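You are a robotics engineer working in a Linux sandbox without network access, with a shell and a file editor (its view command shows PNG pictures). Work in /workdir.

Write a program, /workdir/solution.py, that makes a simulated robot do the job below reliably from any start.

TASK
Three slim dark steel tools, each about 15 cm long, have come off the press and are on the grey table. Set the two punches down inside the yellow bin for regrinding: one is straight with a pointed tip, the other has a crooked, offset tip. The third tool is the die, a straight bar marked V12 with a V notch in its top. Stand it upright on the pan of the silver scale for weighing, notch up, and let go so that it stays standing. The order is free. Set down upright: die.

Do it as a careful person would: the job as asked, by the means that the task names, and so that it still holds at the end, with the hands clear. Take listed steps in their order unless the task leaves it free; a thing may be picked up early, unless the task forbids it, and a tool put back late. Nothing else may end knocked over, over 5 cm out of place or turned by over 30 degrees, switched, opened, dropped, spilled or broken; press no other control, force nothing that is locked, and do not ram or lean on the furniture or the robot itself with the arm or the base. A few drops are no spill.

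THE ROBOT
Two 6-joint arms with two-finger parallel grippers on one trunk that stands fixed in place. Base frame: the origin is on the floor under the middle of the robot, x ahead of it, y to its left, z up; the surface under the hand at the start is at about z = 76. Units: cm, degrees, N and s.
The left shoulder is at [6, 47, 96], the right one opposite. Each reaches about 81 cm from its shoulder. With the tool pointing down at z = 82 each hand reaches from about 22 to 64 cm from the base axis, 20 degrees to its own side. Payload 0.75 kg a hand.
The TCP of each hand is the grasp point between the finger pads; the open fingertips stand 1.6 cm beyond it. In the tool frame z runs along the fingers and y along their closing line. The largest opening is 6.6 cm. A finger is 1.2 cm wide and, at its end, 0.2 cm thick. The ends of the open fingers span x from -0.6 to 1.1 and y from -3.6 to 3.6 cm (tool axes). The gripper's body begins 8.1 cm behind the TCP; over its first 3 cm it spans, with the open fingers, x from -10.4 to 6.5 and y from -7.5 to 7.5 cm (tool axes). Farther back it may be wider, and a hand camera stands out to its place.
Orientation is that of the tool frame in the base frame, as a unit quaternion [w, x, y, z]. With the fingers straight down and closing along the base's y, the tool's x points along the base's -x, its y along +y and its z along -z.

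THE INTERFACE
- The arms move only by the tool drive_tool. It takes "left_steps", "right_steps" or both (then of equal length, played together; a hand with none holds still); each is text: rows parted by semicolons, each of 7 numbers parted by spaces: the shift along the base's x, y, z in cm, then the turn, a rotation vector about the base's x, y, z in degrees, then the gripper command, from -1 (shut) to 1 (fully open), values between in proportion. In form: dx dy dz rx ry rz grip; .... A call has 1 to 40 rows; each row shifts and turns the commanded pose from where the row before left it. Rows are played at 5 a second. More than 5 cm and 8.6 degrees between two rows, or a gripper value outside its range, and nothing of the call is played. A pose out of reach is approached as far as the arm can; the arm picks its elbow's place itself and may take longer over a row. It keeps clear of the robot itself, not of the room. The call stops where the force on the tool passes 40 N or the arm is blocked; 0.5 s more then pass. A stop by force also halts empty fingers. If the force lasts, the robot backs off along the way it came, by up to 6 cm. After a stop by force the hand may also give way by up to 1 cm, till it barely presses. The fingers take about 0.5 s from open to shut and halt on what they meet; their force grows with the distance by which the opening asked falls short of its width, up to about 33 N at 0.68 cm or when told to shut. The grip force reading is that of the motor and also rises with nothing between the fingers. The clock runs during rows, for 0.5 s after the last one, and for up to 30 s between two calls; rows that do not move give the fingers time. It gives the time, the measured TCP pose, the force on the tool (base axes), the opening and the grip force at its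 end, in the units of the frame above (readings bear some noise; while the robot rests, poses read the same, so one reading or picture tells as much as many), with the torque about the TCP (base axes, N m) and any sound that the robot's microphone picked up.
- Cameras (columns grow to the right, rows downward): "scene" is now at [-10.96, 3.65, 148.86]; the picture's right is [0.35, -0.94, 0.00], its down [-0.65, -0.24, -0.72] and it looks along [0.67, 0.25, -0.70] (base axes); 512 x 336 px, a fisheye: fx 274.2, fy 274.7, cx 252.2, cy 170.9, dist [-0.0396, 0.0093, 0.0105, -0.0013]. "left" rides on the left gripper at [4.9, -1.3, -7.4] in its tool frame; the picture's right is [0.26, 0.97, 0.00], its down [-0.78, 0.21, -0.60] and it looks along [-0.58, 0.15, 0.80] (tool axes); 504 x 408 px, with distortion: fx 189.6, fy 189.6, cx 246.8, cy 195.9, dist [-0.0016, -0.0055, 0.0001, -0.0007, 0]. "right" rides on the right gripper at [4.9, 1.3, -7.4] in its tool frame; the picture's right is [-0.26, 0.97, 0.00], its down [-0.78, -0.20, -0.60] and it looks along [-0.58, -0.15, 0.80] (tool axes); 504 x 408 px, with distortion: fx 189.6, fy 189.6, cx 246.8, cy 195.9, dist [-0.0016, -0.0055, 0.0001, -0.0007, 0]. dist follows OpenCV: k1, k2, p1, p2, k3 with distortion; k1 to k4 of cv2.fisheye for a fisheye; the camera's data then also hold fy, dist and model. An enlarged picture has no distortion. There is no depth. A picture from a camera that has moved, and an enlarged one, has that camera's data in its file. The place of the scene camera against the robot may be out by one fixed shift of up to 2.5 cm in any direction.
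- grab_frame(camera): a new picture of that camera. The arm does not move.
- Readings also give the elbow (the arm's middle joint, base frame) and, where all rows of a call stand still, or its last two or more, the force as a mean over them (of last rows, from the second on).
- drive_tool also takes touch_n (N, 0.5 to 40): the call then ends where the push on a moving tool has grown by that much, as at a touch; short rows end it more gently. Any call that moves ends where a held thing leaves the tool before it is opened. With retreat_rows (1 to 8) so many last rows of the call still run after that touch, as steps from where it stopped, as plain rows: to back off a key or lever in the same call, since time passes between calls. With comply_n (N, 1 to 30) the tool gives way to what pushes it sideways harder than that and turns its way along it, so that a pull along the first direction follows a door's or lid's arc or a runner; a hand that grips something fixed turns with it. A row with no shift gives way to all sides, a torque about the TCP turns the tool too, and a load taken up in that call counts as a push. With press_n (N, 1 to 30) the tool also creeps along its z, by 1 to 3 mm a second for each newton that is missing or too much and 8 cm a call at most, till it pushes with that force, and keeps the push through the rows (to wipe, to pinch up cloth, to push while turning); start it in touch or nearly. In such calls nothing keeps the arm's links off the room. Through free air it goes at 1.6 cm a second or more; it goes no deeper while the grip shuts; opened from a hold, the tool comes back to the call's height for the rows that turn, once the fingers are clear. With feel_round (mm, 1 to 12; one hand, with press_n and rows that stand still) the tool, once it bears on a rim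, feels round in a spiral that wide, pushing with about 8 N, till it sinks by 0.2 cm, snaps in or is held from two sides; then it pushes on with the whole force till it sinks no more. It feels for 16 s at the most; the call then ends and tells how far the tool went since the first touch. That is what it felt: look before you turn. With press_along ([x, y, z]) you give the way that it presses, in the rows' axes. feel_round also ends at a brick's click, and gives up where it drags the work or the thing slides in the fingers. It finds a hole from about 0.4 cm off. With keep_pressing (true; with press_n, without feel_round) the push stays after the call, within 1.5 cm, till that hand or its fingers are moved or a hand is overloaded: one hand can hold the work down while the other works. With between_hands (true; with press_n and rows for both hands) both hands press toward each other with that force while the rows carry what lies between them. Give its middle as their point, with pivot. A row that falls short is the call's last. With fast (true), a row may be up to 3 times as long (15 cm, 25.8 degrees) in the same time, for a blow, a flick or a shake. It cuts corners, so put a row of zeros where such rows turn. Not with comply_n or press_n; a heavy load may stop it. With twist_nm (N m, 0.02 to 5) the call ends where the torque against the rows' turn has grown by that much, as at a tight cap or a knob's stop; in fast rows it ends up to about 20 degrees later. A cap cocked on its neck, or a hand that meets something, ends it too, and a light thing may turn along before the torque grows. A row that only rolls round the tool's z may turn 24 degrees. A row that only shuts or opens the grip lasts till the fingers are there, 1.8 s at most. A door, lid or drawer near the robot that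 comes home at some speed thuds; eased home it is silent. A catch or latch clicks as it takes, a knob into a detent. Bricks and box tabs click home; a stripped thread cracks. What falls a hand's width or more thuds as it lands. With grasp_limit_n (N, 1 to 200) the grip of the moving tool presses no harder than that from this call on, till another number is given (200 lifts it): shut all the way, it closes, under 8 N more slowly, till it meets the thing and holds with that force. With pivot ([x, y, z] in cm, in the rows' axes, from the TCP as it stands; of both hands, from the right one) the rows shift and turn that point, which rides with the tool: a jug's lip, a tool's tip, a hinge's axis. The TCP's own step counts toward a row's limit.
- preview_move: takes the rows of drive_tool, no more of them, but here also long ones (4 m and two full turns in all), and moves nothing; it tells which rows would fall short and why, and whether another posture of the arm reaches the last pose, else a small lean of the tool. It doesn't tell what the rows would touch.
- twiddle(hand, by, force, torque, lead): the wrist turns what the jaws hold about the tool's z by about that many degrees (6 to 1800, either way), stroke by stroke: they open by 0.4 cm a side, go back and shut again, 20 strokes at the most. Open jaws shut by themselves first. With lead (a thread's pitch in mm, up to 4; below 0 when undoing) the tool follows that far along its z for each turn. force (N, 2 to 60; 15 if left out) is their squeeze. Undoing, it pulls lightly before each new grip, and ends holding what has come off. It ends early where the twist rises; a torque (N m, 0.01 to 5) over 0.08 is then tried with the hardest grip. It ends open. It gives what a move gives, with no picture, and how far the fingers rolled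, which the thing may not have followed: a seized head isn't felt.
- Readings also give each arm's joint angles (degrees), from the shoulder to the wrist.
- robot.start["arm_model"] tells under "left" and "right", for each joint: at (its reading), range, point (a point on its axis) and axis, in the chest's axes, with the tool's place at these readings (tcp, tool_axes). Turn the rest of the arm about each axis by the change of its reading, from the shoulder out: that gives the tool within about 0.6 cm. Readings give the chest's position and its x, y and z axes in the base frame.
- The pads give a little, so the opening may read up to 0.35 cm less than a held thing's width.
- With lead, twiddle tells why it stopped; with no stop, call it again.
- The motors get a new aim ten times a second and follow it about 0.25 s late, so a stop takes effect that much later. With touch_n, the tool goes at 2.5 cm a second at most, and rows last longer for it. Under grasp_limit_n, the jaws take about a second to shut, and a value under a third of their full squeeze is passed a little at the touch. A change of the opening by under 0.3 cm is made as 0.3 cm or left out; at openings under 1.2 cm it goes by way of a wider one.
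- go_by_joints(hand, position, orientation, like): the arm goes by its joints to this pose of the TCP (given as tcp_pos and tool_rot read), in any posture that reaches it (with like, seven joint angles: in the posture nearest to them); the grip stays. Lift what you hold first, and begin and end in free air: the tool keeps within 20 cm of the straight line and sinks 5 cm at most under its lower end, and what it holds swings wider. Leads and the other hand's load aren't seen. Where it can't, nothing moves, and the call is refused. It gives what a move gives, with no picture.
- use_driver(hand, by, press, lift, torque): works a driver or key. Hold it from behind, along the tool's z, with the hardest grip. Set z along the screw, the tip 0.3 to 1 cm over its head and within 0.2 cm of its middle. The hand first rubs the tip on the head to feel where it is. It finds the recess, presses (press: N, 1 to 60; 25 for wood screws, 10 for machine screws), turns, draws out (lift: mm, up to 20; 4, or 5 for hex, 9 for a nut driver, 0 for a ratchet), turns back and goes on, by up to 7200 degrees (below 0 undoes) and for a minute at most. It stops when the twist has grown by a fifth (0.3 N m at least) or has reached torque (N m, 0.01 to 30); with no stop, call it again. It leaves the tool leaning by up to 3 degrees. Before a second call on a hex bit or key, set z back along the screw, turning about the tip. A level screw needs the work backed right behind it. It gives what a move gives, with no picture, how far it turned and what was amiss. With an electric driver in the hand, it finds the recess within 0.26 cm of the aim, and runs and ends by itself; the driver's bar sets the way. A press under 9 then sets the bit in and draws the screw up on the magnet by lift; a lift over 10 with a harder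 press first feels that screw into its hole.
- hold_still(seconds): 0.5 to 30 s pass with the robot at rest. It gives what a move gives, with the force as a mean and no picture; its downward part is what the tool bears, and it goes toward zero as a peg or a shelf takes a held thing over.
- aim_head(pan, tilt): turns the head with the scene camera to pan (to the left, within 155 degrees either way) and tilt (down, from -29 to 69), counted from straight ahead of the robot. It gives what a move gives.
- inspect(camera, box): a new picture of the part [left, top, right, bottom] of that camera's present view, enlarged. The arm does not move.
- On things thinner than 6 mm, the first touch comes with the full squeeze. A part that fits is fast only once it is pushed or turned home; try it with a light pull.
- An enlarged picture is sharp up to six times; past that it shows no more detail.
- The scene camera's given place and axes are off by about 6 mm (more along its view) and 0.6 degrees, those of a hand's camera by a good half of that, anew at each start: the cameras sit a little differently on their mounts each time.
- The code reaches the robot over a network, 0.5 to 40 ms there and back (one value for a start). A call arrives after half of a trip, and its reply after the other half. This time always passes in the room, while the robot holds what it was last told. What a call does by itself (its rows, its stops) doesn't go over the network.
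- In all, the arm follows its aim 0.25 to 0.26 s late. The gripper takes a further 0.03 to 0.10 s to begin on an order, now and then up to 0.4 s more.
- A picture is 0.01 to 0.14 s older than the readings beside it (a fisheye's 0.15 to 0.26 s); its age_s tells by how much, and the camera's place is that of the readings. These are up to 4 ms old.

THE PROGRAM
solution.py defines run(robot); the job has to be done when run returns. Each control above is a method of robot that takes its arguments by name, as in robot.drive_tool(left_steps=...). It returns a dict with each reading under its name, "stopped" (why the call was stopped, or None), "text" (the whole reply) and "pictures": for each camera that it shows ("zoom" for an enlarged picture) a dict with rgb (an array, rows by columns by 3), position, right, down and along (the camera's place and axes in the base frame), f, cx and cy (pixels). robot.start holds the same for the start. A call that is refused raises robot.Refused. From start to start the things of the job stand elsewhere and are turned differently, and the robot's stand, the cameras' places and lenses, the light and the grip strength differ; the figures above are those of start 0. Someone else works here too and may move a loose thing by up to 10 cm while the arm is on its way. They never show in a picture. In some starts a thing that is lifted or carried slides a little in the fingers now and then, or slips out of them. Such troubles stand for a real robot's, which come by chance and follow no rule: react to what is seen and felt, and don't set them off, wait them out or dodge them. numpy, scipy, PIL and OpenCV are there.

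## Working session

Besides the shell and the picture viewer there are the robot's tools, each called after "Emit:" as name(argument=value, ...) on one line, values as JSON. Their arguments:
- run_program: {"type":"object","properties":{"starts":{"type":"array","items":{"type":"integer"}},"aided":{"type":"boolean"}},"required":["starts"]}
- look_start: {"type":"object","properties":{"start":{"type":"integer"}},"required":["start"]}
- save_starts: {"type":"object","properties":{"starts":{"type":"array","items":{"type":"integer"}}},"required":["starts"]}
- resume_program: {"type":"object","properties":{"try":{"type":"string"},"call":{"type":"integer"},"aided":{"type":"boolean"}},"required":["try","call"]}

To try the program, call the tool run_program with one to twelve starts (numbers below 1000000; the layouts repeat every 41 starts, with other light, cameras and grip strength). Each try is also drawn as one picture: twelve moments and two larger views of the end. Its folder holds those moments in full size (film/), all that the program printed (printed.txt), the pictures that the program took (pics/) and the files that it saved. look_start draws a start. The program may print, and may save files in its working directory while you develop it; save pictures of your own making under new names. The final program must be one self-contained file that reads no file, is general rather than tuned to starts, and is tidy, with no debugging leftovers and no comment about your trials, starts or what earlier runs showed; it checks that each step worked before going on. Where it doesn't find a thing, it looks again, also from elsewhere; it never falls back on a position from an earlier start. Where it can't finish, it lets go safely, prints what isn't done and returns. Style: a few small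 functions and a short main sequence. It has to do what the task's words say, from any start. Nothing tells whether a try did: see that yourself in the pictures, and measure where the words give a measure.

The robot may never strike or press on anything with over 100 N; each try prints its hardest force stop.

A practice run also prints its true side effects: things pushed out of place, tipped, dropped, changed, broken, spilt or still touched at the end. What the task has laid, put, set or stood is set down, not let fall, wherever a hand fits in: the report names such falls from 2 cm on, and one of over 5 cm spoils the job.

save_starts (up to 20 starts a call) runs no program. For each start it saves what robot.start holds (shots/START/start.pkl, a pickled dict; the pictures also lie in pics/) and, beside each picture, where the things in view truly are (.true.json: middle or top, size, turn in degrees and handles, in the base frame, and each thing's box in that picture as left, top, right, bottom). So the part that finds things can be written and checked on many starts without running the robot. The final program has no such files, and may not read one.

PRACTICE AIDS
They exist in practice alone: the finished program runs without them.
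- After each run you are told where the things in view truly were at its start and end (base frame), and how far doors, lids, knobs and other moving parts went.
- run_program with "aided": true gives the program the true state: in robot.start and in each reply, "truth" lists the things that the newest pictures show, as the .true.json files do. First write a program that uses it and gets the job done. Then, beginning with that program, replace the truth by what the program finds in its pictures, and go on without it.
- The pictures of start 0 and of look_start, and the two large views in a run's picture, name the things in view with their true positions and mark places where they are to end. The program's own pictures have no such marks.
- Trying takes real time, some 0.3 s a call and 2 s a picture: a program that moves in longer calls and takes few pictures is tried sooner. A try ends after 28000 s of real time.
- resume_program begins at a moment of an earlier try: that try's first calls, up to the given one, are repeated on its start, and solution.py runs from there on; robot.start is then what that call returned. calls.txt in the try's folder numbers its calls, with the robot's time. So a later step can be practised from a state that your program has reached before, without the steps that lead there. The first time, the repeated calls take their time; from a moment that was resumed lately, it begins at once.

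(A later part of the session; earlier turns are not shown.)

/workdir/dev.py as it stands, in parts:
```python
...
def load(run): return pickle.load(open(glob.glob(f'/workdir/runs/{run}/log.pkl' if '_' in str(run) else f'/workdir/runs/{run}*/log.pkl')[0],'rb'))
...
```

Emit:
run_program(starts=[40,150,153,154,157,158,159,160,161,162,205,210])

```text
start 40: the program ran to its end; ended at 271 s after 200 calls; force stops 0; side effects: none; picture: runs/046_start40/film.png
truly, at the start (base frame, cm): straight punch middle [36.0, 36.0, 76.7], turned -90.0 degrees; parts bin middle [38.2, 14.3, 82.2], turned 67.0 degrees; offset punch middle [31.5, -9.0, 76.7], turned -171.0 degrees; bending die middle [36.6, -19.7, 83.5], turned -56.0 degrees; parts scale pan top [64.8, -10.0, 77.8], turned -90.0 degrees; parts scale tare button middle [54.4, -15.5, 77.9], slid to -0.0 (shut 0.0, open 0.2); bend key middle [54.5, -30.0, 84.3], slid to -0.0 (shut 0.0, open 0.5); gauge slider middle [70.7, 19.6, 92.0], slid to 0.0 (shut 0.0, open 9.8)
truly, at the end (base frame, cm): straight punch middle [37.0, 15.8, 77.1], turned -152.0 degrees; parts bin middle [38.2, 14.3, 82.2], turned 67.0 degrees; offset punch middle [37.9, 11.2, 77.1], turned -148.0 degrees; bending die middle [62.6, -9.3, 85.3], turned -139.0 degrees; parts scale pan top [64.8, -10.0, 77.8], turned -90.0 degrees; belt run key middle [54.5, -37.0, 84.3], slid to -0.0 (shut 0.0, open 0.5); microfibre cloth middle [35.7, -44.2, 76.3], its own corners [[24.8, -32.9, 76.3], [24.3, -54.4, 76.4], [45.9, -55.0, 76.3], [46.4, -33.6, 76.4]], 100% lying open; parts scale tare button middle [54.4, -15.5, 77.9], slid to -0.0 (shut 0.0, open 0.2); belt stop key middle [54.5, -44.0, 84.3], slid to -0.0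 (shut 0.0, open 0.5); control switch middle [63.2, -30.0, 84.7], turned to 45.0 degrees (shut -45.0, open 45.0); angle dial middle [63.2, -38.5, 84.7], turned to -50.0 degrees (shut -50.0, open 50.0); counter reset key middle [54.5, -51.0, 84.3], slid to -0.0 (shut 0.0, open 0.5); gauge slider middle [70.7, 19.6, 92.0], slid to 0.0 (shut 0.0, open 9.8)
truly, parts that move: parts scale tare button slides from 0 (shut) to 2 (open) mm: -0 at the start, -0 to -0 on the way, -0 at the end; bend key slides from 0 (shut) to 5 (open) mm: -0 at the start, -0 to -0 on the way, -0 at the end; gauge slider slides from 0 (shut) to 98 (open) mm: 0 at the start, 0 to 0 on the way, 0 at the end; belt stop key slides from 0 (shut) to 5 (open) mm: -0 at the start, -0 to -0 on the way, -0 at the end; control switch turns from -45 (shut) to 45 (open) degrees: 45 at the start, 45 to 45 on the way, 45 at the end; angle dial turns from -50 (shut) to 50 (open) degrees: -50 at the start, -50 to -50 on the way, -50 at the end; counter reset key slides from 0 (shut) to 5 (open) mm: -0 at the start, -0 to -0 on the way, -0 at the end; belt run key slides from 0 (shut) to 5 (open) mm: -0 at the start, -0 to -0 on the way, -0 at the end

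start 150: the program ran to its end; ended at 303 s after 211 calls; force stops 0; side effects: none; picture: runs/046_start150/film.png
truly, at the start (base frame, cm): straight punch middle [36.0, 26.0, 76.7], turned -90.0 degrees; parts bin middle [35.4, 4.8, 82.2], turned 86.0 degrees; offset punch middle [31.5, -19.0, 76.7], turned -171.0 degrees; bending die middle [44.9, -25.0, 83.5], turned 106.0 degrees; parts scale pan top [64.8, -20.0, 77.8], turned -90.0 degrees; parts scale tare button middle [54.4, -25.5, 77.9], slid to -0.0 (shut 0.0, open 0.2); bend key middle [54.5, -40.0, 84.3], slid to -0.0 (shut 0.0, open 0.5)
truly, at the end (base frame, cm): straight punch middle [36.6, 4.4, 77.1], turned -56.0 degrees; parts bin middle [35.4, 4.8, 82.2], turned 86.0 degrees; offset punch middle [34.7, 5.0, 78.6], turned 116.0 degrees; bending die middle [61.5, -21.5, 85.3], turned 111.0 degrees; parts scale pan top [64.8, -20.0, 77.8], turned -90.0 degrees; bend key middle [54.5, -40.0, 84.3], slid to -0.0 (shut 0.0, open 0.5); belt run key middle [54.5, -47.0, 84.3], slid to -0.0 (shut 0.0, open 0.5); angle bracket middle [56.8, 37.0, 78.7], turned -87.0 degrees; microfibre cloth middle [35.7, -54.2, 76.3], its own corners [[24.8, -42.9, 76.3], [24.3, -64.4, 76.4], [45.9, -65.0, 76.3], [46.5, -43.6, 76.4]], 100% lying open; control switch middle [63.2, -40.0, 84.7], turned to 45.0 degrees (shut -45.0, open 45.0); belt stop key middle [54.5, -54.0, 84.3], slid to -0.0 (shut 0.0, open 0.5); parts scale middle [63.0, -20.0, 76.9], turned -90.0 degrees; sanding block middle [65.0, 25.5, 77.5], turned -2.0 degrees
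truly, parts that move: parts scale tare button slides from 0 (shut) to 2 (open) mm: -0 at the start, -0 to -0 on the way, -0 at the end; bend key slides from 0 (shut) to 5 (open) mm: -0 at the start, -0 to -0 on the way, -0 at the end; control switch turns from -45 (shut) to 45 (open) degrees: 45 at the start, 45 to 45 on the way, 45 at the end; belt run key slides from 0 (shut) to 5 (open) mm: -0 at the start, -0 to -0 on the way, -0 at the end; belt stop key slides from 0 (shut) to 5 (open) mm: -0 at the start, -0 to -0 on the way, -0 at the end; angle dial turns from -50 (shut) to 50 (open) degrees: -50 at the start, -50 to -50 on the way, -50 at the end; regrip switch turns from -45 (shut) to 45 (open) degrees: -45 at the start, -45 to -45 on the way, -45 at the end; counter reset key slides from 0 (shut) to 5 (open) mm: -0 at the start, -0 to -0 on the way, -0 at the end

start 153: the program ran to its end; ended at 269 s after 223 calls; force stops 0; side effects: none; picture: runs/046_start153/film.png
truly, at the start (base frame, cm): straight punch middle [36.0, 36.0, 76.7], turned -90.0 degrees; parts bin middle [31.8, 17.1, 82.2], turned 100.0 degrees; offset punch middle [31.5, -9.0, 76.7], turned -171.0 degrees; bending die middle [37.8, -14.4, 83.5], turned -14.0 degrees; parts scale pan top [64.8, -10.0, 77.8], turned -90.0 degrees; parts scale tare button middle [54.4, -15.5, 77.9], slid to -0.0 (shut 0.0, open 0.2); bend key middle [54.5, -30.0, 84.3], slid to -0.0 (shut 0.0, open 0.5); gauge slider middle [70.7, 19.7, 92.0], slid to 0.0 (shut 0.0, open 9.8); belt run key middle [54.5, -37.0, 84.3], slid to -0.0 (shut 0.0, open 0.5)
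truly, at the end (base frame, cm): straight punch middle [32.1, 16.7, 77.1], turned 154.0 degrees; parts bin middle [31.8, 17.1, 82.2], turned 100.0 degrees; offset punch middle [32.8, 16.0, 78.6], turned -64.0 degrees; bending die middle [64.3, -11.5, 85.3], turned -60.0 degrees; parts scale pan top [64.8, -10.0, 77.8], turned -90.0 degrees; belt run key middle [54.5, -37.0, 84.3], slid to -0.0 (shut 0.0, open 0.5); microfibre cloth middle [35.7, -44.2, 76.3], its own corners [[24.8, -32.9, 76.3], [24.3, -54.4, 76.4], [45.9, -55.0, 76.3], [46.5, -33.6, 76.4]], 100% lying open; belt stop key middle [54.5, -44.0, 84.3], slid to -0.0 (shut 0.0, open 0.5); parts scale tare button middle [54.4, -15.5, 77.9], slid to -0.0 (shut 0.0, open 0.2); control switch middle [63.2, -30.0, 84.7], turned to 45.0 degrees (shut -45.0, open 45.0); counter reset key middle [54.5, -51.0, 84.3], slid to -0.0 (shut 0.0, open 0.5); gauge slider middle [70.7, 19.7, 92.0], slid to 0.0 (shut 0.0, open 9.8); regrip switch middle [63.2, -47.0, 84.7], turned to -45.0 degrees (shut -45.0, open 45.0)
truly, parts that move: parts scale tare button slides from 0 (shut) to 2 (open) mm: -0 at the start, -0 to -0 on the way, -0 at the end; bend key slides from 0 (shut) to 5 (open) mm: -0 at the start, -0 to -0 on the way, -0 at the end; gauge slider slides from 0 (shut) to 98 (open) mm: 0 at the start, 0 to 0 on the way, 0 at the end; belt run key slides from 0 (shut) to 5 (open) mm: -0 at the start, -0 to -0 on the way, -0 at the end; control switch turns from -45 (shut) to 45 (open) degrees: 45 at the start, 45 to 45 on the way, 45 at the end; angle dial turns from -50 (shut) to 50 (open) degrees: -50 at the start, -50 to -50 on the way, -50 at the end; counter reset key slides from 0 (shut) to 5 (open)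 mm: -0 at the start, -0 to -0 on the way, -0 at the end; belt stop key slides from 0 (shut) to 5 (open) mm: -0 at the start, -0 to -0 on the way, -0 at the end
the straight punch has been moved
the straight punch has been moved

start 154: the program ran to its end; ended at 277 s after 193 calls; force stops 0; side effects: none; picture: runs/046_start154/film.png
truly, at the start (base frame, cm): straight punch middle [36.0, 31.0, 76.7], turned -90.0 degrees; parts bin middle [33.1, 14.3, 82.2], turned -90.0 degrees; offset punch middle [31.5, -14.0, 76.7], turned -171.0 degrees; bending die middle [44.8, -28.3, 83.5], turned -30.0 degrees; parts scale pan top [64.8, -15.0, 77.8], turned -90.0 degrees; parts scale tare button middle [54.4, -20.5, 77.9], slid to -0.0 (shut 0.0, open 0.2); bend key middle [54.5, -35.0, 84.3], slid to -0.0 (shut 0.0, open 0.5)
truly, at the end (base frame, cm): straight punch middle [33.1, 14.4, 77.1], turned -98.0 degrees; parts bin middle [33.1, 14.3, 82.2], turned -90.0 degrees; offset punch middle [33.9, 15.4, 78.6], turned 87.0 degrees; bending die middle [65.3, -14.4, 85.3], turned -83.0 degrees; parts scale pan top [64.8, -15.0, 77.8], turned -90.0 degrees; belt run key middle [54.5, -42.0, 84.3], slid to -0.0 (shut 0.0, open 0.5); parts scale tare button middle [54.4, -20.5, 77.9], slid to -0.0 (shut 0.0, open 0.2); microfibre cloth middle [35.7, -49.2, 76.3], its own corners [[24.8, -37.9, 76.3], [24.3, -59.4, 76.4], [45.9, -60.0, 76.3], [46.4, -38.6, 76.4]], 100% lying open; belt stop key middle [54.5, -49.0, 84.3], slid to -0.0 (shut 0.0, open 0.5); control switch middle [63.2, -35.0, 84.7], turned to 45.0 degrees (shut -45.0, open 45.0); angle dial middle [63.2, -43.5, 84.7], turned to -50.0 degrees (shut -50.0, open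 50.0); angle bracket middle [56.8, 42.0, 78.7], turned -87.0 degrees; gauge slider middle [70.7, 14.6, 92.0], slid to 0.0 (shut 0.0, open 9.8); counter reset key middle [54.5, -56.0, 84.3], slid to -0.0 (shut 0.0, open 0.5); parts scale middle [63.0, -15.0, 76.9], turned -90.0 degrees
truly, parts that move: parts scale tare button slides from 0 (shut) to 2 (open) mm: -0 at the start, -0 to -0 on the way, -0 at the end; bend key slides from 0 (shut) to 5 (open) mm: -0 at the start, -0 to -0 on the way, -0 at the end; belt run key slides from 0 (shut) to 5 (open) mm: -0 at the start, -0 to -0 on the way, -0 at the end; control switch turns from -45 (shut) to 45 (open) degrees: 45 at the start, 45 to 45 on the way, 45 at the end; angle dial turns from -50 (shut) to 50 (open) degrees: -50 at the start, -50 to -50 on the way, -50 at the end; counter reset key slides from 0 (shut) to 5 (open) mm: -0 at the start, -0 to -0 on the way, -0 at the end; gauge slider slides from 0 (shut) to 98 (open) mm: 0 at the start, 0 to 0 on the way, 0 at the end; belt stop key slides from 0 (shut) to 5 (open) mm: -0 at the start, -0 to -0 on the way, -0 at the end

start 157: the program ran to its end; ended at 347 s after 246 calls; force stops 0; side effects: none; picture: runs/046_start157/film.png
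truly, at the start (base frame, cm): straight punch middle [36.0, 31.0, 76.7], turned -90.0 degrees; parts bin middle [40.0, 11.1, 82.2], turned 73.0 degrees; offset punch middle [31.5, -14.0, 76.7], turned -171.0 degrees; bending die middle [46.3, -13.3, 83.5], turned -144.0 degrees; parts scale pan top [64.8, -15.0, 77.8], turned -90.0 degrees; parts scale tare button middle [54.4, -20.5, 77.9], slid to -0.0 (shut 0.0, open 0.2); bend key middle [54.5, -35.0, 84.3], slid to -0.0 (shut 0.0, open 0.5); gauge slider middle [70.7, 14.6, 92.0], slid to 0.0 (shut 0.0, open 9.8)
truly, at the end (base frame, cm): straight punch middle [41.9, 10.9, 77.1], turned 47.0 degrees; parts bin middle [40.0, 11.1, 82.2], turned 73.0 degrees; offset punch middle [40.1, 8.6, 78.2], turned -118.0 degrees; bending die middle [62.0, -18.2, 85.3], turned -152.0 degrees; parts scale pan top [64.8, -15.0, 77.8], turned -90.0 degrees; bend key middle [54.5, -35.0, 84.3], slid to -0.0 (shut 0.0, open 0.5); belt run key middle [54.5, -42.0, 84.3], slid to -0.0 (shut 0.0, open 0.5); parts scale tare button middle [54.4, -20.5, 77.9], slid to -0.0 (shut 0.0, open 0.2); microfibre cloth middle [35.7, -49.2, 76.3], its own corners [[24.8, -37.9, 76.3], [24.3, -59.4, 76.4], [45.9, -60.0, 76.3], [46.4, -38.6, 76.4]], 100% lying open; belt stop key middle [54.5, -49.0, 84.3], slid to -0.0 (shut 0.0, open 0.5); control switch middle [63.2, -35.0, 84.7], turned to 45.0 degrees (shut -45.0, open 45.0); angle dial middle [63.2, -43.5, 84.7], turned to -50.0 degrees (shut -50.0, open 50.0); angle bracket middle [56.8, 42.0, 78.7], turned -87.0 degrees; parts scale middle [63.0, -15.0, 76.9], turned -90.0 degrees; gauge slider middle [70.7, 14.6, 92.0], slid to 0.0 (shut 0.0, open 9.8); counter reset key middle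 [54.5, -56.0, 84.3], slid to -0.0 (shut 0.0, open 0.5)
truly, parts that move: parts scale tare button slides from 0 (shut) to 2 (open) mm: -0 at the start, -0 to -0 on the way, -0 at the end; bend key slides from 0 (shut) to 5 (open) mm: -0 at the start, -0 to -0 on the way, -0 at the end; gauge slider slides from 0 (shut) to 98 (open) mm: 0 at the start, 0 to 0 on the way, 0 at the end; control switch turns from -45 (shut) to 45 (open) degrees: 45 at the start, 45 to 45 on the way, 45 at the end; belt stop key slides from 0 (shut) to 5 (open) mm: -0 at the start, -0 to -0 on the way, -0 at the end; angle dial turns from -50 (shut) to 50 (open) degrees: -50 at the start, -50 to -50 on the way, -50 at the end; belt run key slides from 0 (shut) to 5 (open) mm: -0 at the start, -0 to -0 on the way, -0 at the end; regrip switch turns from -45 (shut) to 45 (open) degrees: -45 at the start, -45 to -45 on the way, -45 at the end
the straight punch is not where it was

start 158: the program ran to its end; ended at 343 s after 236 calls; force stops 0; side effects: none; picture: runs/046_start158/film.png
truly, at the start (base frame, cm): straight punch middle [36.0, 31.0, 76.7], turned -90.0 degrees; parts bin middle [36.4, 6.8, 82.2], turned 107.0 degrees; offset punch middle [31.5, -14.0, 76.7], turned -171.0 degrees; bending die middle [25.7, -21.5, 83.5], turned -124.0 degrees; parts scale pan top [64.8, -15.0, 77.8], turned -90.0 degrees; parts scale tare button middle [54.4, -20.5, 77.9], slid to -0.0 (shut 0.0, open 0.2); bend key middle [54.5, -35.0, 84.3], slid to -0.0 (shut 0.0, open 0.5); belt run key middle [54.5, -42.0, 84.3], slid to -0.0 (shut 0.0, open 0.5); gauge slider middle [70.7, 14.7, 92.0], slid to 0.0 (shut 0.0, open 9.8); control switch middle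 [63.2, -35.0, 84.7], turned to 45.0 degrees (shut -45.0, open 45.0); parts scale middle [63.0, -15.0, 76.9], turned -90.0 degrees; height gauge middle [65.8, 11.8, 85.8], turned -90.0 degrees
truly, at the end (base frame, cm): straight punch middle [36.4, 5.2, 77.1], turned -55.0 degrees; parts bin middle [36.4, 6.8, 82.2], turned 107.0 degrees; offset punch middle [34.2, 8.3, 78.2], turned 92.0 degrees; bending die middle [65.7, -15.0, 85.3], turned -51.0 degrees; parts scale pan top [64.8, -15.0, 77.8], turned -90.0 degrees; bend key middle [54.5, -35.0, 84.3], slid to -0.0 (shut 0.0, open 0.5); belt run key middle [54.5, -42.0, 84.3], slid to -0.0 (shut 0.0, open 0.5); parts scale tare button middle [54.4, -20.5, 77.9], slid to -0.0 (shut 0.0, open 0.2); microfibre cloth middle [35.7, -49.2, 76.3], its own corners [[24.8, -37.9, 76.3], [24.3, -59.4, 76.4], [45.9, -60.0, 76.3], [46.5, -38.6, 76.4]], 100% lying open; belt stop key middle [54.5, -49.0, 84.3], slid to -0.0 (shut 0.0, open 0.5); angle bracket middle [56.8, 42.0, 78.7], turned -87.0 degrees; angle dial middle [63.2, -43.5, 84.7], turned to -50.0 degrees (shut -50.0, open 50.0); gauge slider middle [70.7, 14.7, 92.0], slid to 0.0 (shut 0.0, open 9.8); sanding block middle [65.0, 30.5, 77.5], turned -2.0 degrees
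truly, parts that move: parts scale tare button slides from 0 (shut) to 2 (open) mm: -0 at the start, -0 to -0 on the way, -0 at the end; bend key slides from 0 (shut) to 5 (open) mm: -0 at the start, -0 to -0 on the way, -0 at the end; belt run key slides from 0 (shut) to 5 (open) mm: -0 at the start, -0 to -0 on the way, -0 at the end; gauge slider slides from 0 (shut) to 98 (open) mm: 0 at the start, 0 to 0 on the way, 0 at the end; control switch turns from -45 (shut) to 45 (open) degrees: 45 at the start, 45 to 45 on the way, 45 at the end; angle dial turns from -50 (shut) to 50 (open) degrees: -50 at the start, -50 to -50 on the way, -50 at the end; belt stop key slides from 0 (shut) to 5 (open) mm: -0 at the start, -0 to -0 on the way, -0 at the end; counter reset key slides from 0 (shut) to 5 (open) mm: -0 at the start, -0 to -0 on the way, -0 at the end
the straight punch is not where it was

start 159: the program ran to its end; ended at 288 s after 201 calls; force stops 0; side effects: none; picture: runs/046_start159/film.png
truly, at the start (base frame, cm): straight punch middle [41.0, 31.0, 76.7], turned -90.0 degrees; parts bin middle [37.8, 13.9, 82.2], turned -91.0 degrees; offset punch middle [36.5, -14.0, 76.7], turned -171.0 degrees; bending die middle [39.8, -28.2, 83.5], turned -91.0 degrees; parts scale pan top [69.8, -15.0, 77.8], turned -90.0 degrees
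truly, at the end (base frame, cm): straight punch middle [39.2, 13.6, 77.1], turned 75.0 degrees; parts bin middle [37.8, 13.9, 82.2], turned -91.0 degrees; offset punch middle [36.7, 17.4, 77.1], turned 85.0 degrees; bending die middle [68.2, -16.2, 85.3], turned -59.0 degrees; parts scale pan top [69.8, -15.0, 77.8], turned -90.0 degrees; microfibre cloth middle [40.7, -49.2, 76.3], its own corners [[29.8, -37.9, 76.3], [29.3, -59.4, 76.4], [50.9, -60.0, 76.3], [51.4, -38.6, 76.4]], 100% lying open; belt run key middle [59.5, -42.0, 84.3], slid to -0.0 (shut 0.0, open 0.5); parts scale tare button middle [59.4, -20.5, 77.9], slid to -0.0 (shut 0.0, open 0.2); belt stop key middle [59.5, -49.0, 84.3], slid to -0.0 (shut 0.0, open 0.5); control switch middle [68.2, -35.0, 84.7], turned to 45.0 degrees (shut -45.0, open 45.0)
truly, parts that move: bend key slides from 0 (shut) to 5 (open) mm: -0 at the start, -0 to -0 on the way, -0 at the end; parts scale tare button slides from 0 (shut) to 2 (open) mm: -0 at the start, -0 to -0 on the way, -0 at the end; control switch turns from -45 (shut) to 45 (open) degrees: 45 at the start, 45 to 45 on the way, 45 at the end; belt stop key slides from 0 (shut) to 5 (open) mm: -0 at the start, -0 to -0 on the way, -0 at the end; belt run key slides from 0 (shut) to 5 (open) mm: -0 at the start, -0 to -0 on the way, -0 at the end; counter reset key slides from 0 (shut) to 5 (open) mm: -0 at the start, -0 to -0 on the way, -0 at the end; angle dial turns from -50 (shut) to 50 (open) degrees: -50 at the start, -50 to -50 on the way, -50 at the end; regrip switch turns from -45 (shut) to 45 (open) degrees: -45 at the start, -45 to -45 on the way, -45 at the end

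start 160: the program ran to its end; ended at 320 s after 246 calls; force stops 0; side effects: none; picture: runs/046_start160/film.png
truly, at the start (base frame, cm): straight punch middle [36.0, 31.0, 76.7], turned -90.0 degrees; parts bin middle [38.5, 9.4, 82.2], turned 58.0 degrees; offset punch middle [31.5, -14.0, 76.7], turned -171.0 degrees; bending die middle [39.0, -11.4, 83.5], turned 146.0 degrees; parts scale pan top [64.8, -15.0, 77.8], turned -90.0 degrees; gauge slider middle [70.7, 14.7, 92.0], slid to 0.0 (shut 0.0, open 9.8); parts scale tare button middle [54.4, -20.5, 77.9], slid to -0.0 (shut 0.0, open 0.2)
truly, at the end (base frame, cm): straight punch middle [36.2, 8.7, 77.1], turned 48.0 degrees; parts bin middle [38.5, 9.4, 82.2], turned 58.0 degrees; offset punch middle [40.0, 10.4, 77.9], turned 69.0 degrees; bending die middle [64.0, -12.4, 85.3], turned 40.0 degrees; parts scale pan top [64.8, -15.0, 77.8], turned -90.0 degrees; bend key middle [54.5, -35.0, 84.3], slid to -0.0 (shut 0.0, open 0.5); belt run key middle [54.5, -42.0, 84.3], slid to -0.0 (shut 0.0, open 0.5); parts scale tare button middle [54.4, -20.5, 77.9], slid to -0.0 (shut 0.0, open 0.2); microfibre cloth middle [35.7, -49.2, 76.3], its own corners [[24.8, -37.9, 76.3], [24.3, -59.4, 76.4], [45.9, -60.0, 76.3], [46.5, -38.6, 76.4]], 100% lying open; belt stop key middle [54.5, -49.0, 84.3], slid to -0.0 (shut 0.0, open 0.5); control switch middle [63.2, -35.0, 84.7], turned to 45.0 degrees (shut -45.0, open 45.0); angle dial middle [63.2, -43.5, 84.7], turned to -50.0 degrees (shut -50.0, open 50.0); angle bracket middle [56.8, 42.0, 78.7], turned -87.0 degrees; gauge slider middle [70.7, 14.7, 92.0], slid to 0.0 (shut 0.0, open 9.8); parts scale middle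 [63.0, -15.0, 76.9], turned -90.0 degrees; counter reset key middle [54.5, -56.0, 84.3], slid to -0.0 (shut 0.0, open 0.5)
truly, parts that move: gauge slider slides from 0 (shut) to 98 (open) mm: 0 at the start, 0 to 0 on the way, 0 at the end; parts scale tare button slides from 0 (shut) to 2 (open) mm: -0 at the start, -0 to -0 on the way, -0 at the end; control switch turns from -45 (shut) to 45 (open) degrees: 45 at the start, 45 to 45 on the way, 45 at the end; angle dial turns from -50 (shut) to 50 (open) degrees: -50 at the start, -50 to -50 on the way, -50 at the end; belt run key slides from 0 (shut) to 5 (open) mm: -0 at the start, -0 to -0 on the way, -0 at the end; belt stop key slides from 0 (shut) to 5 (open) mm: -0 at the start, -0 to -0 on the way, -0 at the end; counter reset key slides from 0 (shut) to 5 (open) mm: -0 at the start, -0 to -0 on the way, -0 at the end; bend key slides from 0 (shut) to 5 (open) mm: -0 at the start, -0 to -0 on the way, -0 at the end
the straight punch left the fingers

start 161: the program ran to its end; ended at 306 s after 207 calls; force stops 0; side effects: none; picture: runs/046_start161/film.png
truly, at the start (base frame, cm): straight punch middle [36.0, 31.0, 76.7], turned -90.0 degrees; parts bin middle [32.5, 11.0, 82.2], turned -107.0 degrees; offset punch middle [31.5, -14.0, 76.7], turned -171.0 degrees; bending die middle [38.1, -21.8, 83.5], turned 62.0 degrees; parts scale pan top [64.8, -15.0, 77.8], turned -90.0 degrees; parts scale tare button middle [54.4, -20.5, 77.9], slid to -0.0 (shut 0.0, open 0.2)
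truly, at the end (base frame, cm): straight punch middle [33.6, 9.7, 77.1], turned -66.0 degrees; parts bin middle [32.5, 11.0, 82.2], turned -107.0 degrees; offset punch middle [31.4, 11.6, 78.6], turned 97.0 degrees; bending die middle [63.3, -13.4, 85.3], turned -51.0 degrees; parts scale pan top [64.8, -15.0, 77.8], turned -90.0 degrees; bend key middle [54.5, -35.0, 84.3], slid to -0.0 (shut 0.0, open 0.5); belt run key middle [54.5, -42.0, 84.3], slid to -0.0 (shut 0.0, open 0.5); parts scale tare button middle [54.4, -20.5, 77.9], slid to -0.0 (shut 0.0, open 0.2); microfibre cloth middle [35.7, -49.2, 76.3], its own corners [[24.8, -37.9, 76.3], [24.3, -59.4, 76.4], [45.9, -60.0, 76.3], [46.4, -38.6, 76.4]], 100% lying open; belt stop key middle [54.5, -49.0, 84.3], slid to -0.0 (shut 0.0, open 0.5); control switch middle [63.2, -35.0, 84.7], turned to 45.0 degrees (shut -45.0, open 45.0); angle dial middle [63.2, -43.5, 84.7], turned to -50.0 degrees (shut -50.0, open 50.0); angle bracket middle [56.8, 42.0, 78.7], turned -87.0 degrees; gauge slider middle [70.7, 14.6, 92.0], slid to 0.0 (shut 0.0, open 9.8)
truly, parts that move: parts scale tare button slides from 0 (shut) to 2 (open) mm: -0 at the start, -0 to -0 on the way, -0 at the end; belt run key slides from 0 (shut) to 5 (open) mm: -0 at the start, -0 to -0 on the way, -0 at the end; control switch turns from -45 (shut) to 45 (open) degrees: 45 at the start, 45 to 45 on the way, 45 at the end; angle dial turns from -50 (shut) to 50 (open) degrees: -50 at the start, -50 to -50 on the way, -50 at the end; gauge slider slides from 0 (shut) to 98 (open) mm: 0 at the start, 0 to 0 on the way, 0 at the end; belt stop key slides from 0 (shut) to 5 (open) mm: -0 at the start, -0 to -0 on the way, -0 at the end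; bend key slides from 0 (shut) to 5 (open) mm: -0 at the start, -0 to -0 on the way, -0 at the end; regrip switch turns from -45 (shut) to 45 (open) degrees: -45 at the start, -45 to -45 on the way, -45 at the end

start 162: the program ran to its end; ended at 300 s after 210 calls; force stops 0; side effects: none; picture: runs/046_start162/film.png
truly, at the start (base frame, cm): straight punch middle [36.0, 26.0, 76.7], turned -90.0 degrees; parts bin middle [38.2, 3.2, 82.2], turned 127.0 degrees; offset punch middle [31.5, -19.0, 76.7], turned -171.0 degrees; bending die middle [41.5, -14.2, 83.5], turned 6.0 degrees; parts scale pan top [64.8, -20.0, 77.8], turned -90.0 degrees; bend key middle [54.5, -40.0, 84.3], slid to -0.0 (shut 0.0, open 0.5); parts scale tare button middle [54.4, -25.5, 77.9], slid to -0.0 (shut 0.0, open 0.2); belt run key middle [54.5, -47.0, 84.3], slid to -0.0 (shut 0.0, open 0.5); control switch middle [63.2, -40.0, 84.7], turned to 45.0 degrees (shut -45.0, open 45.0); parts scale middle [63.0, -20.0, 76.9], turned -90.0 degrees; microfibre cloth middle [35.7, -54.2, 76.3], its own corners [[24.8, -42.9, 76.3], [24.3, -64.4, 76.4], [45.9, -65.0, 76.3], [46.4, -43.6, 76.4]], 100% lying open; angle dial middle [63.2, -48.5, 84.7], turned to -50.0 degrees (shut -50.0, open 50.0)
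truly, at the end (base frame, cm): straight punch middle [37.8, 2.2, 77.1], turned 64.0 degrees; parts bin middle [38.2, 3.2, 82.2], turned 127.0 degrees; offset punch middle [37.5, 1.8, 78.6], turned -120.0 degrees; bending die middle [65.4, -18.5, 85.3], turned -82.0 degrees; parts scale pan top [64.8, -20.0, 77.8], turned -90.0 degrees; bend key middle [54.5, -40.0, 84.3], slid to -0.0 (shut 0.0, open 0.5); belt run key middle [54.5, -47.0, 84.3], slid to -0.0 (shut 0.0, open 0.5); microfibre cloth middle [35.7, -54.2, 76.3], its own corners [[24.8, -42.9, 76.3], [24.3, -64.4, 76.4], [45.9, -65.0, 76.3], [46.4, -43.6, 76.4]], 100% lying open; angle bracket middle [56.8, 37.0, 78.7], turned -87.0 degrees; control switch middle [63.2, -40.0, 84.7], turned to 45.0 degrees (shut -45.0, open 45.0); belt stop key middle [54.5, -54.0, 84.3], slid to -0.0 (shut 0.0, open 0.5); parts scale middle [63.0, -20.0, 76.9], turned -90.0 degrees
truly, parts that move: bend key slides from 0 (shut) to 5 (open) mm: -0 at the start, -0 to -0 on the way, -0 at the end; parts scale tare button slides from 0 (shut) to 2 (open) mm: -0 at the start, -0 to -0 on the way, -0 at the end; belt run key slides from 0 (shut) to 5 (open) mm: -0 at the start, -0 to -0 on the way, -0 at the end; control switch turns from -45 (shut) to 45 (open) degrees: 45 at the start, 45 to 45 on the way, 45 at the end; angle dial turns from -50 (shut) to 50 (open) degrees: -50 at the start, -50 to -50 on the way, -50 at the end; belt stop key slides from 0 (shut) to 5 (open) mm: -0 at the start, -0 to -0 on the way, -0 at the end; regrip switch turns from -45 (shut) to 45 (open) degrees: -45 at the start, -45 to -45 on the way, -45 at the end; gauge slider slides from 0 (shut) to 98 (open) mm: 0 at the start, 0 to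 0 on the way, 0 at the end

start 205: the program ran to its end; ended at 327 s after 221 calls; force stops 0; side effects: none; picture: runs/046_start205/film.png
truly, at the start (base frame, cm): straight punch middle [41.0, 31.0, 76.7], turned -90.0 degrees; parts bin middle [37.7, 6.4, 82.2], turned -114.0 degrees; offset punch middle [36.5, -14.0, 76.7], turned -171.0 degrees; bending die middle [46.1, -24.6, 83.5], turned 140.0 degrees; parts scale pan top [69.8, -15.0, 77.8], turned -90.0 degrees; bend key middle [59.5, -35.0, 84.3], slid to -0.0 (shut 0.0, open 0.5); parts scale tare button middle [59.4, -20.5, 77.9], slid to -0.0 (shut 0.0, open 0.2)
truly, at the end (base frame, cm): straight punch middle [37.9, 7.6, 77.1], turned 83.0 degrees; parts bin middle [37.7, 6.5, 82.2], turned -114.0 degrees; offset punch middle [34.2, 9.5, 78.6], turned -85.0 degrees; bending die middle [66.5, -15.7, 85.3], turned 121.0 degrees; parts scale pan top [69.8, -15.0, 77.8], turned -90.0 degrees; bend key middle [59.5, -35.0, 84.3], slid to -0.0 (shut 0.0, open 0.5); microfibre cloth middle [40.7, -49.2, 76.3], its own corners [[29.8, -37.9, 76.3], [29.3, -59.4, 76.4], [50.9, -60.0, 76.3], [51.4, -38.6, 76.4]], 100% lying open; belt run key middle [59.5, -42.0, 84.3], slid to -0.0 (shut 0.0, open 0.5); belt stop key middle [59.5, -49.0, 84.3], slid to -0.0 (shut 0.0, open 0.5)
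truly, parts that move: bend key slides from 0 (shut) to 5 (open) mm: -0 at the start, -0 to -0 on the way, -0 at the end; parts scale tare button slides from 0 (shut) to 2 (open) mm: -0 at the start, -0 to -0 on the way, -0 at the end; belt run key slides from 0 (shut) to 5 (open) mm: -0 at the start, -0 to -0 on the way, -0 at the end; control switch turns from -45 (shut) to 45 (open) degrees: 45 at the start, 45 to 45 on the way, 45 at the end; belt stop key slides from 0 (shut) to 5 (open) mm: -0 at the start, -0 to -0 on the way, -0 at the end; angle dial turns from -50 (shut) to 50 (open) degrees: -50 at the start, -50 to -50 on the way, -50 at the end; counter reset key slides from 0 (shut) to 5 (open) mm: -0 at the start, -0 to -0 on the way, -0 at the end; regrip switch turns from -45 (shut) to 45 (open) degrees: -45 at the start, -45 to -45 on the way, -45 at the end
the offset punch has been moved
the offset punch has been moved

start 210: the program ran to its end; ended at 296 s after 207 calls; force stops 0; side effects: none; picture: runs/046_start210/film.png
truly, at the start (base frame, cm): straight punch middle [36.0, 31.0, 76.7], turned -90.0 degrees; parts bin middle [35.1, 7.2, 82.2], turned -2.0 degrees; offset punch middle [31.5, -14.0, 76.7], turned -171.0 degrees; bending die middle [40.0, -13.6, 83.5], turned -28.0 degrees; parts scale pan top [64.8, -15.0, 77.8], turned -90.0 degrees; parts scale tare button middle [54.4, -20.5, 77.9], slid to -0.0 (shut 0.0, open 0.2); gauge slider middle [70.7, 14.6, 92.0], slid to 0.0 (shut 0.0, open 9.8); bend key middle [54.5, -35.0, 84.3], slid to -0.0 (shut 0.0, open 0.5)
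truly, at the end (base frame, cm): straight punch middle [34.8, 6.0, 77.1], turned -35.0 degrees; parts bin middle [35.1, 7.2, 82.2], turned -1.0 degrees; offset punch middle [30.3, 6.2, 77.8], turned 169.0 degrees; bending die middle [67.2, -16.3, 85.3], turned 41.0 degrees; parts scale pan top [64.8, -15.0, 77.8], turned -90.0 degrees; bend key middle [54.5, -35.0, 84.3], slid to -0.0 (shut 0.0, open 0.5); belt run key middle [54.5, -42.0, 84.3], slid to -0.0 (shut 0.0, open 0.5); parts scale tare button middle [54.4, -20.5, 77.9], slid to -0.0 (shut 0.0, open 0.2); microfibre cloth middle [35.7, -49.2, 76.3], its own corners [[24.8, -37.9, 76.3], [24.3, -59.4, 76.4], [45.9, -60.0, 76.3], [46.4, -38.6, 76.4]], 100% lying open; belt stop key middle [54.5, -49.0, 84.3], slid to -0.0 (shut 0.0, open 0.5); control switch middle [63.2, -35.0, 84.7], turned to 45.0 degrees (shut -45.0, open 45.0); angle bracket middle [56.8, 42.0, 78.7], turned -87.0 degrees; angle dial middle [63.2, -43.5, 84.7], turned to -50.0 degrees (shut -50.0, open 50.0); gauge slider middle [70.7, 14.6, 92.0], slid to 0.0 (shut 0.0, open 9.8); counter reset key middle [54.5, -56.0, 84.3], slid to -0.0 (shut 0.0, open 0.5)
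truly, parts that move: parts scale tare button slides from 0 (shut) to 2 (open) mm: -0 at the start, -0 to -0 on the way, -0 at the end; gauge slider slides from 0 (shut) to 98 (open) mm: 0 at the start, 0 to 0 on the way, 0 at the end; bend key slides from 0 (shut) to 5 (open) mm: -0 at the start, -0 to -0 on the way, -0 at the end; control switch turns from -45 (shut) to 45 (open) degrees: 45 at the start, 45 to 45 on the way, 45 at the end; angle dial turns from -50 (shut) to 50 (open) degrees: -50 at the start, -50 to -50 on the way, -50 at the end; counter reset key slides from 0 (shut) to 5 (open) mm: -0 at the start, -0 to -0 on the way, -0 at the end; belt stop key slides from 0 (shut) to 5 (open) mm: -0 at the start, -0 to -0 on the way, -0 at the end; belt run key slides from 0 (shut) to 5 (open) mm: -0 at the start, -0 to -0 on the way, -0 at the end
```

```bash
cd /workdir; cp solution.py /tmp/final_046.py; rm -rf /tmp/src_046; cp -r src /tmp/src_046; cmp solution.py runs/046_start40/solution.py && echo same; ls runs/046_start40/pics | tail -4; python3 - <<'E'
import cv2,glob,json,numpy as np
tiles=[]
for s in [40,150,153,154,157,158,159,160,161,162,205,210]:
    js=sorted(glob.glob(f'/workdir/runs/046_start{s}/pics/*.png'))
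    im=cv2.imread(sorted(glob.glob(f'/workdir/runs/046_start{s}/film/*'))[-1]); h,w=im.shape[:2]
    c=im[int(.33*h):int(.8*h),int(.33*w):int(.73*w)]
    c=cv2.resize(c,(400,310),interpolation=cv2.INTER_CUBIC); c=np.clip(c*1.5,0,255).astype(np.uint8); cv2.putText(c,str(s),(5,20),0,.7,(0,255,255),2); tiles.append(c)
print(im.shape)
cv2.imwrite('/workdir/v/a.png',np.vstack([np.hstack(tiles[i:i+4]) for i in (0,4,8)]))
xs=[]
for f in glob.glob('/workdir/shots/*/pics/*scene*.true.json')+glob.glob('/workdir/shots/*/*scene*.true.json'):
    d=json.load(open(f)); d=d if isinstance(d,list) else d.get('things',[])
    xs+=[t['centre'][0] for t in d if t.get('name')=='bending die']
print(sorted(set(xs))[:6])
E
```

```text
same
224_zoom.json
224_zoom.png
225_zoom.json
225_zoom.png
(400, 640, 3)
[25.7, 25.9, 28.2, 29.6, 35.5, 36.4]
```

View /workdir/v/a.png

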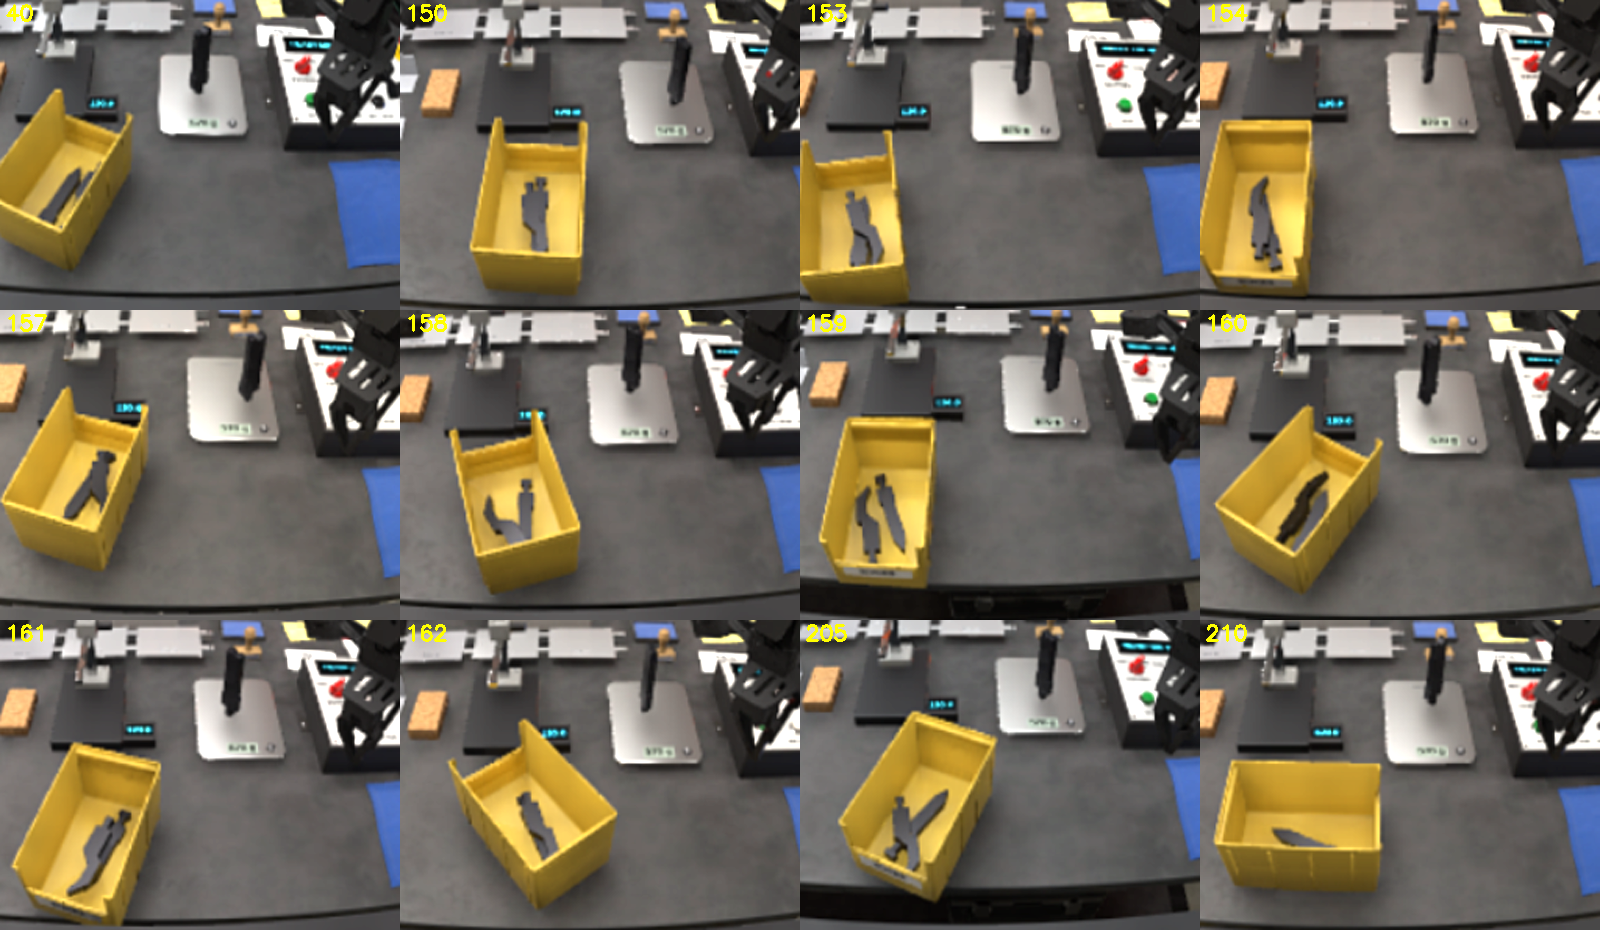

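```bash
cd /workdir; python3 - <<'E'
import glob,json
R={}
for f in glob.glob('/workdir/shots/*/pics/*scene*.true.json')+glob.glob('/workdir/shots/*/*scene*.true.json'):
    d=json.load(open(f)); d=d if isinstance(d,list) else d.get('things',[])
    s=int(f.split('/')[3])%41
    for t in d:
        if t.get('name') in('bending die','parts bin'): R.setdefault(s,{})[t['name']]=t['centre'][:2]
print(sorted([(v['bending die'][0],s) for s,v in R.items() if 'bending die' in v])[:6])
print(sorted([(v['parts bin'][0],s) for s,v in R.items() if 'parts bin' in v])[:4],sorted([(v['parts bin'][0],s) for s,v in R.items() if 'parts bin' in v])[-4:])
E
```

```text
[(25.7, 35), (25.9, 28), (28.2, 24), (29.6, 22), (35.5, 8), (36.4, 32)]
[(29.5, 16), (30.9, 19), (31.4, 22), (31.4, 26)] [(40.1, 21), (41.8, 13), (43.4, 1), (46.6, 17)]
```

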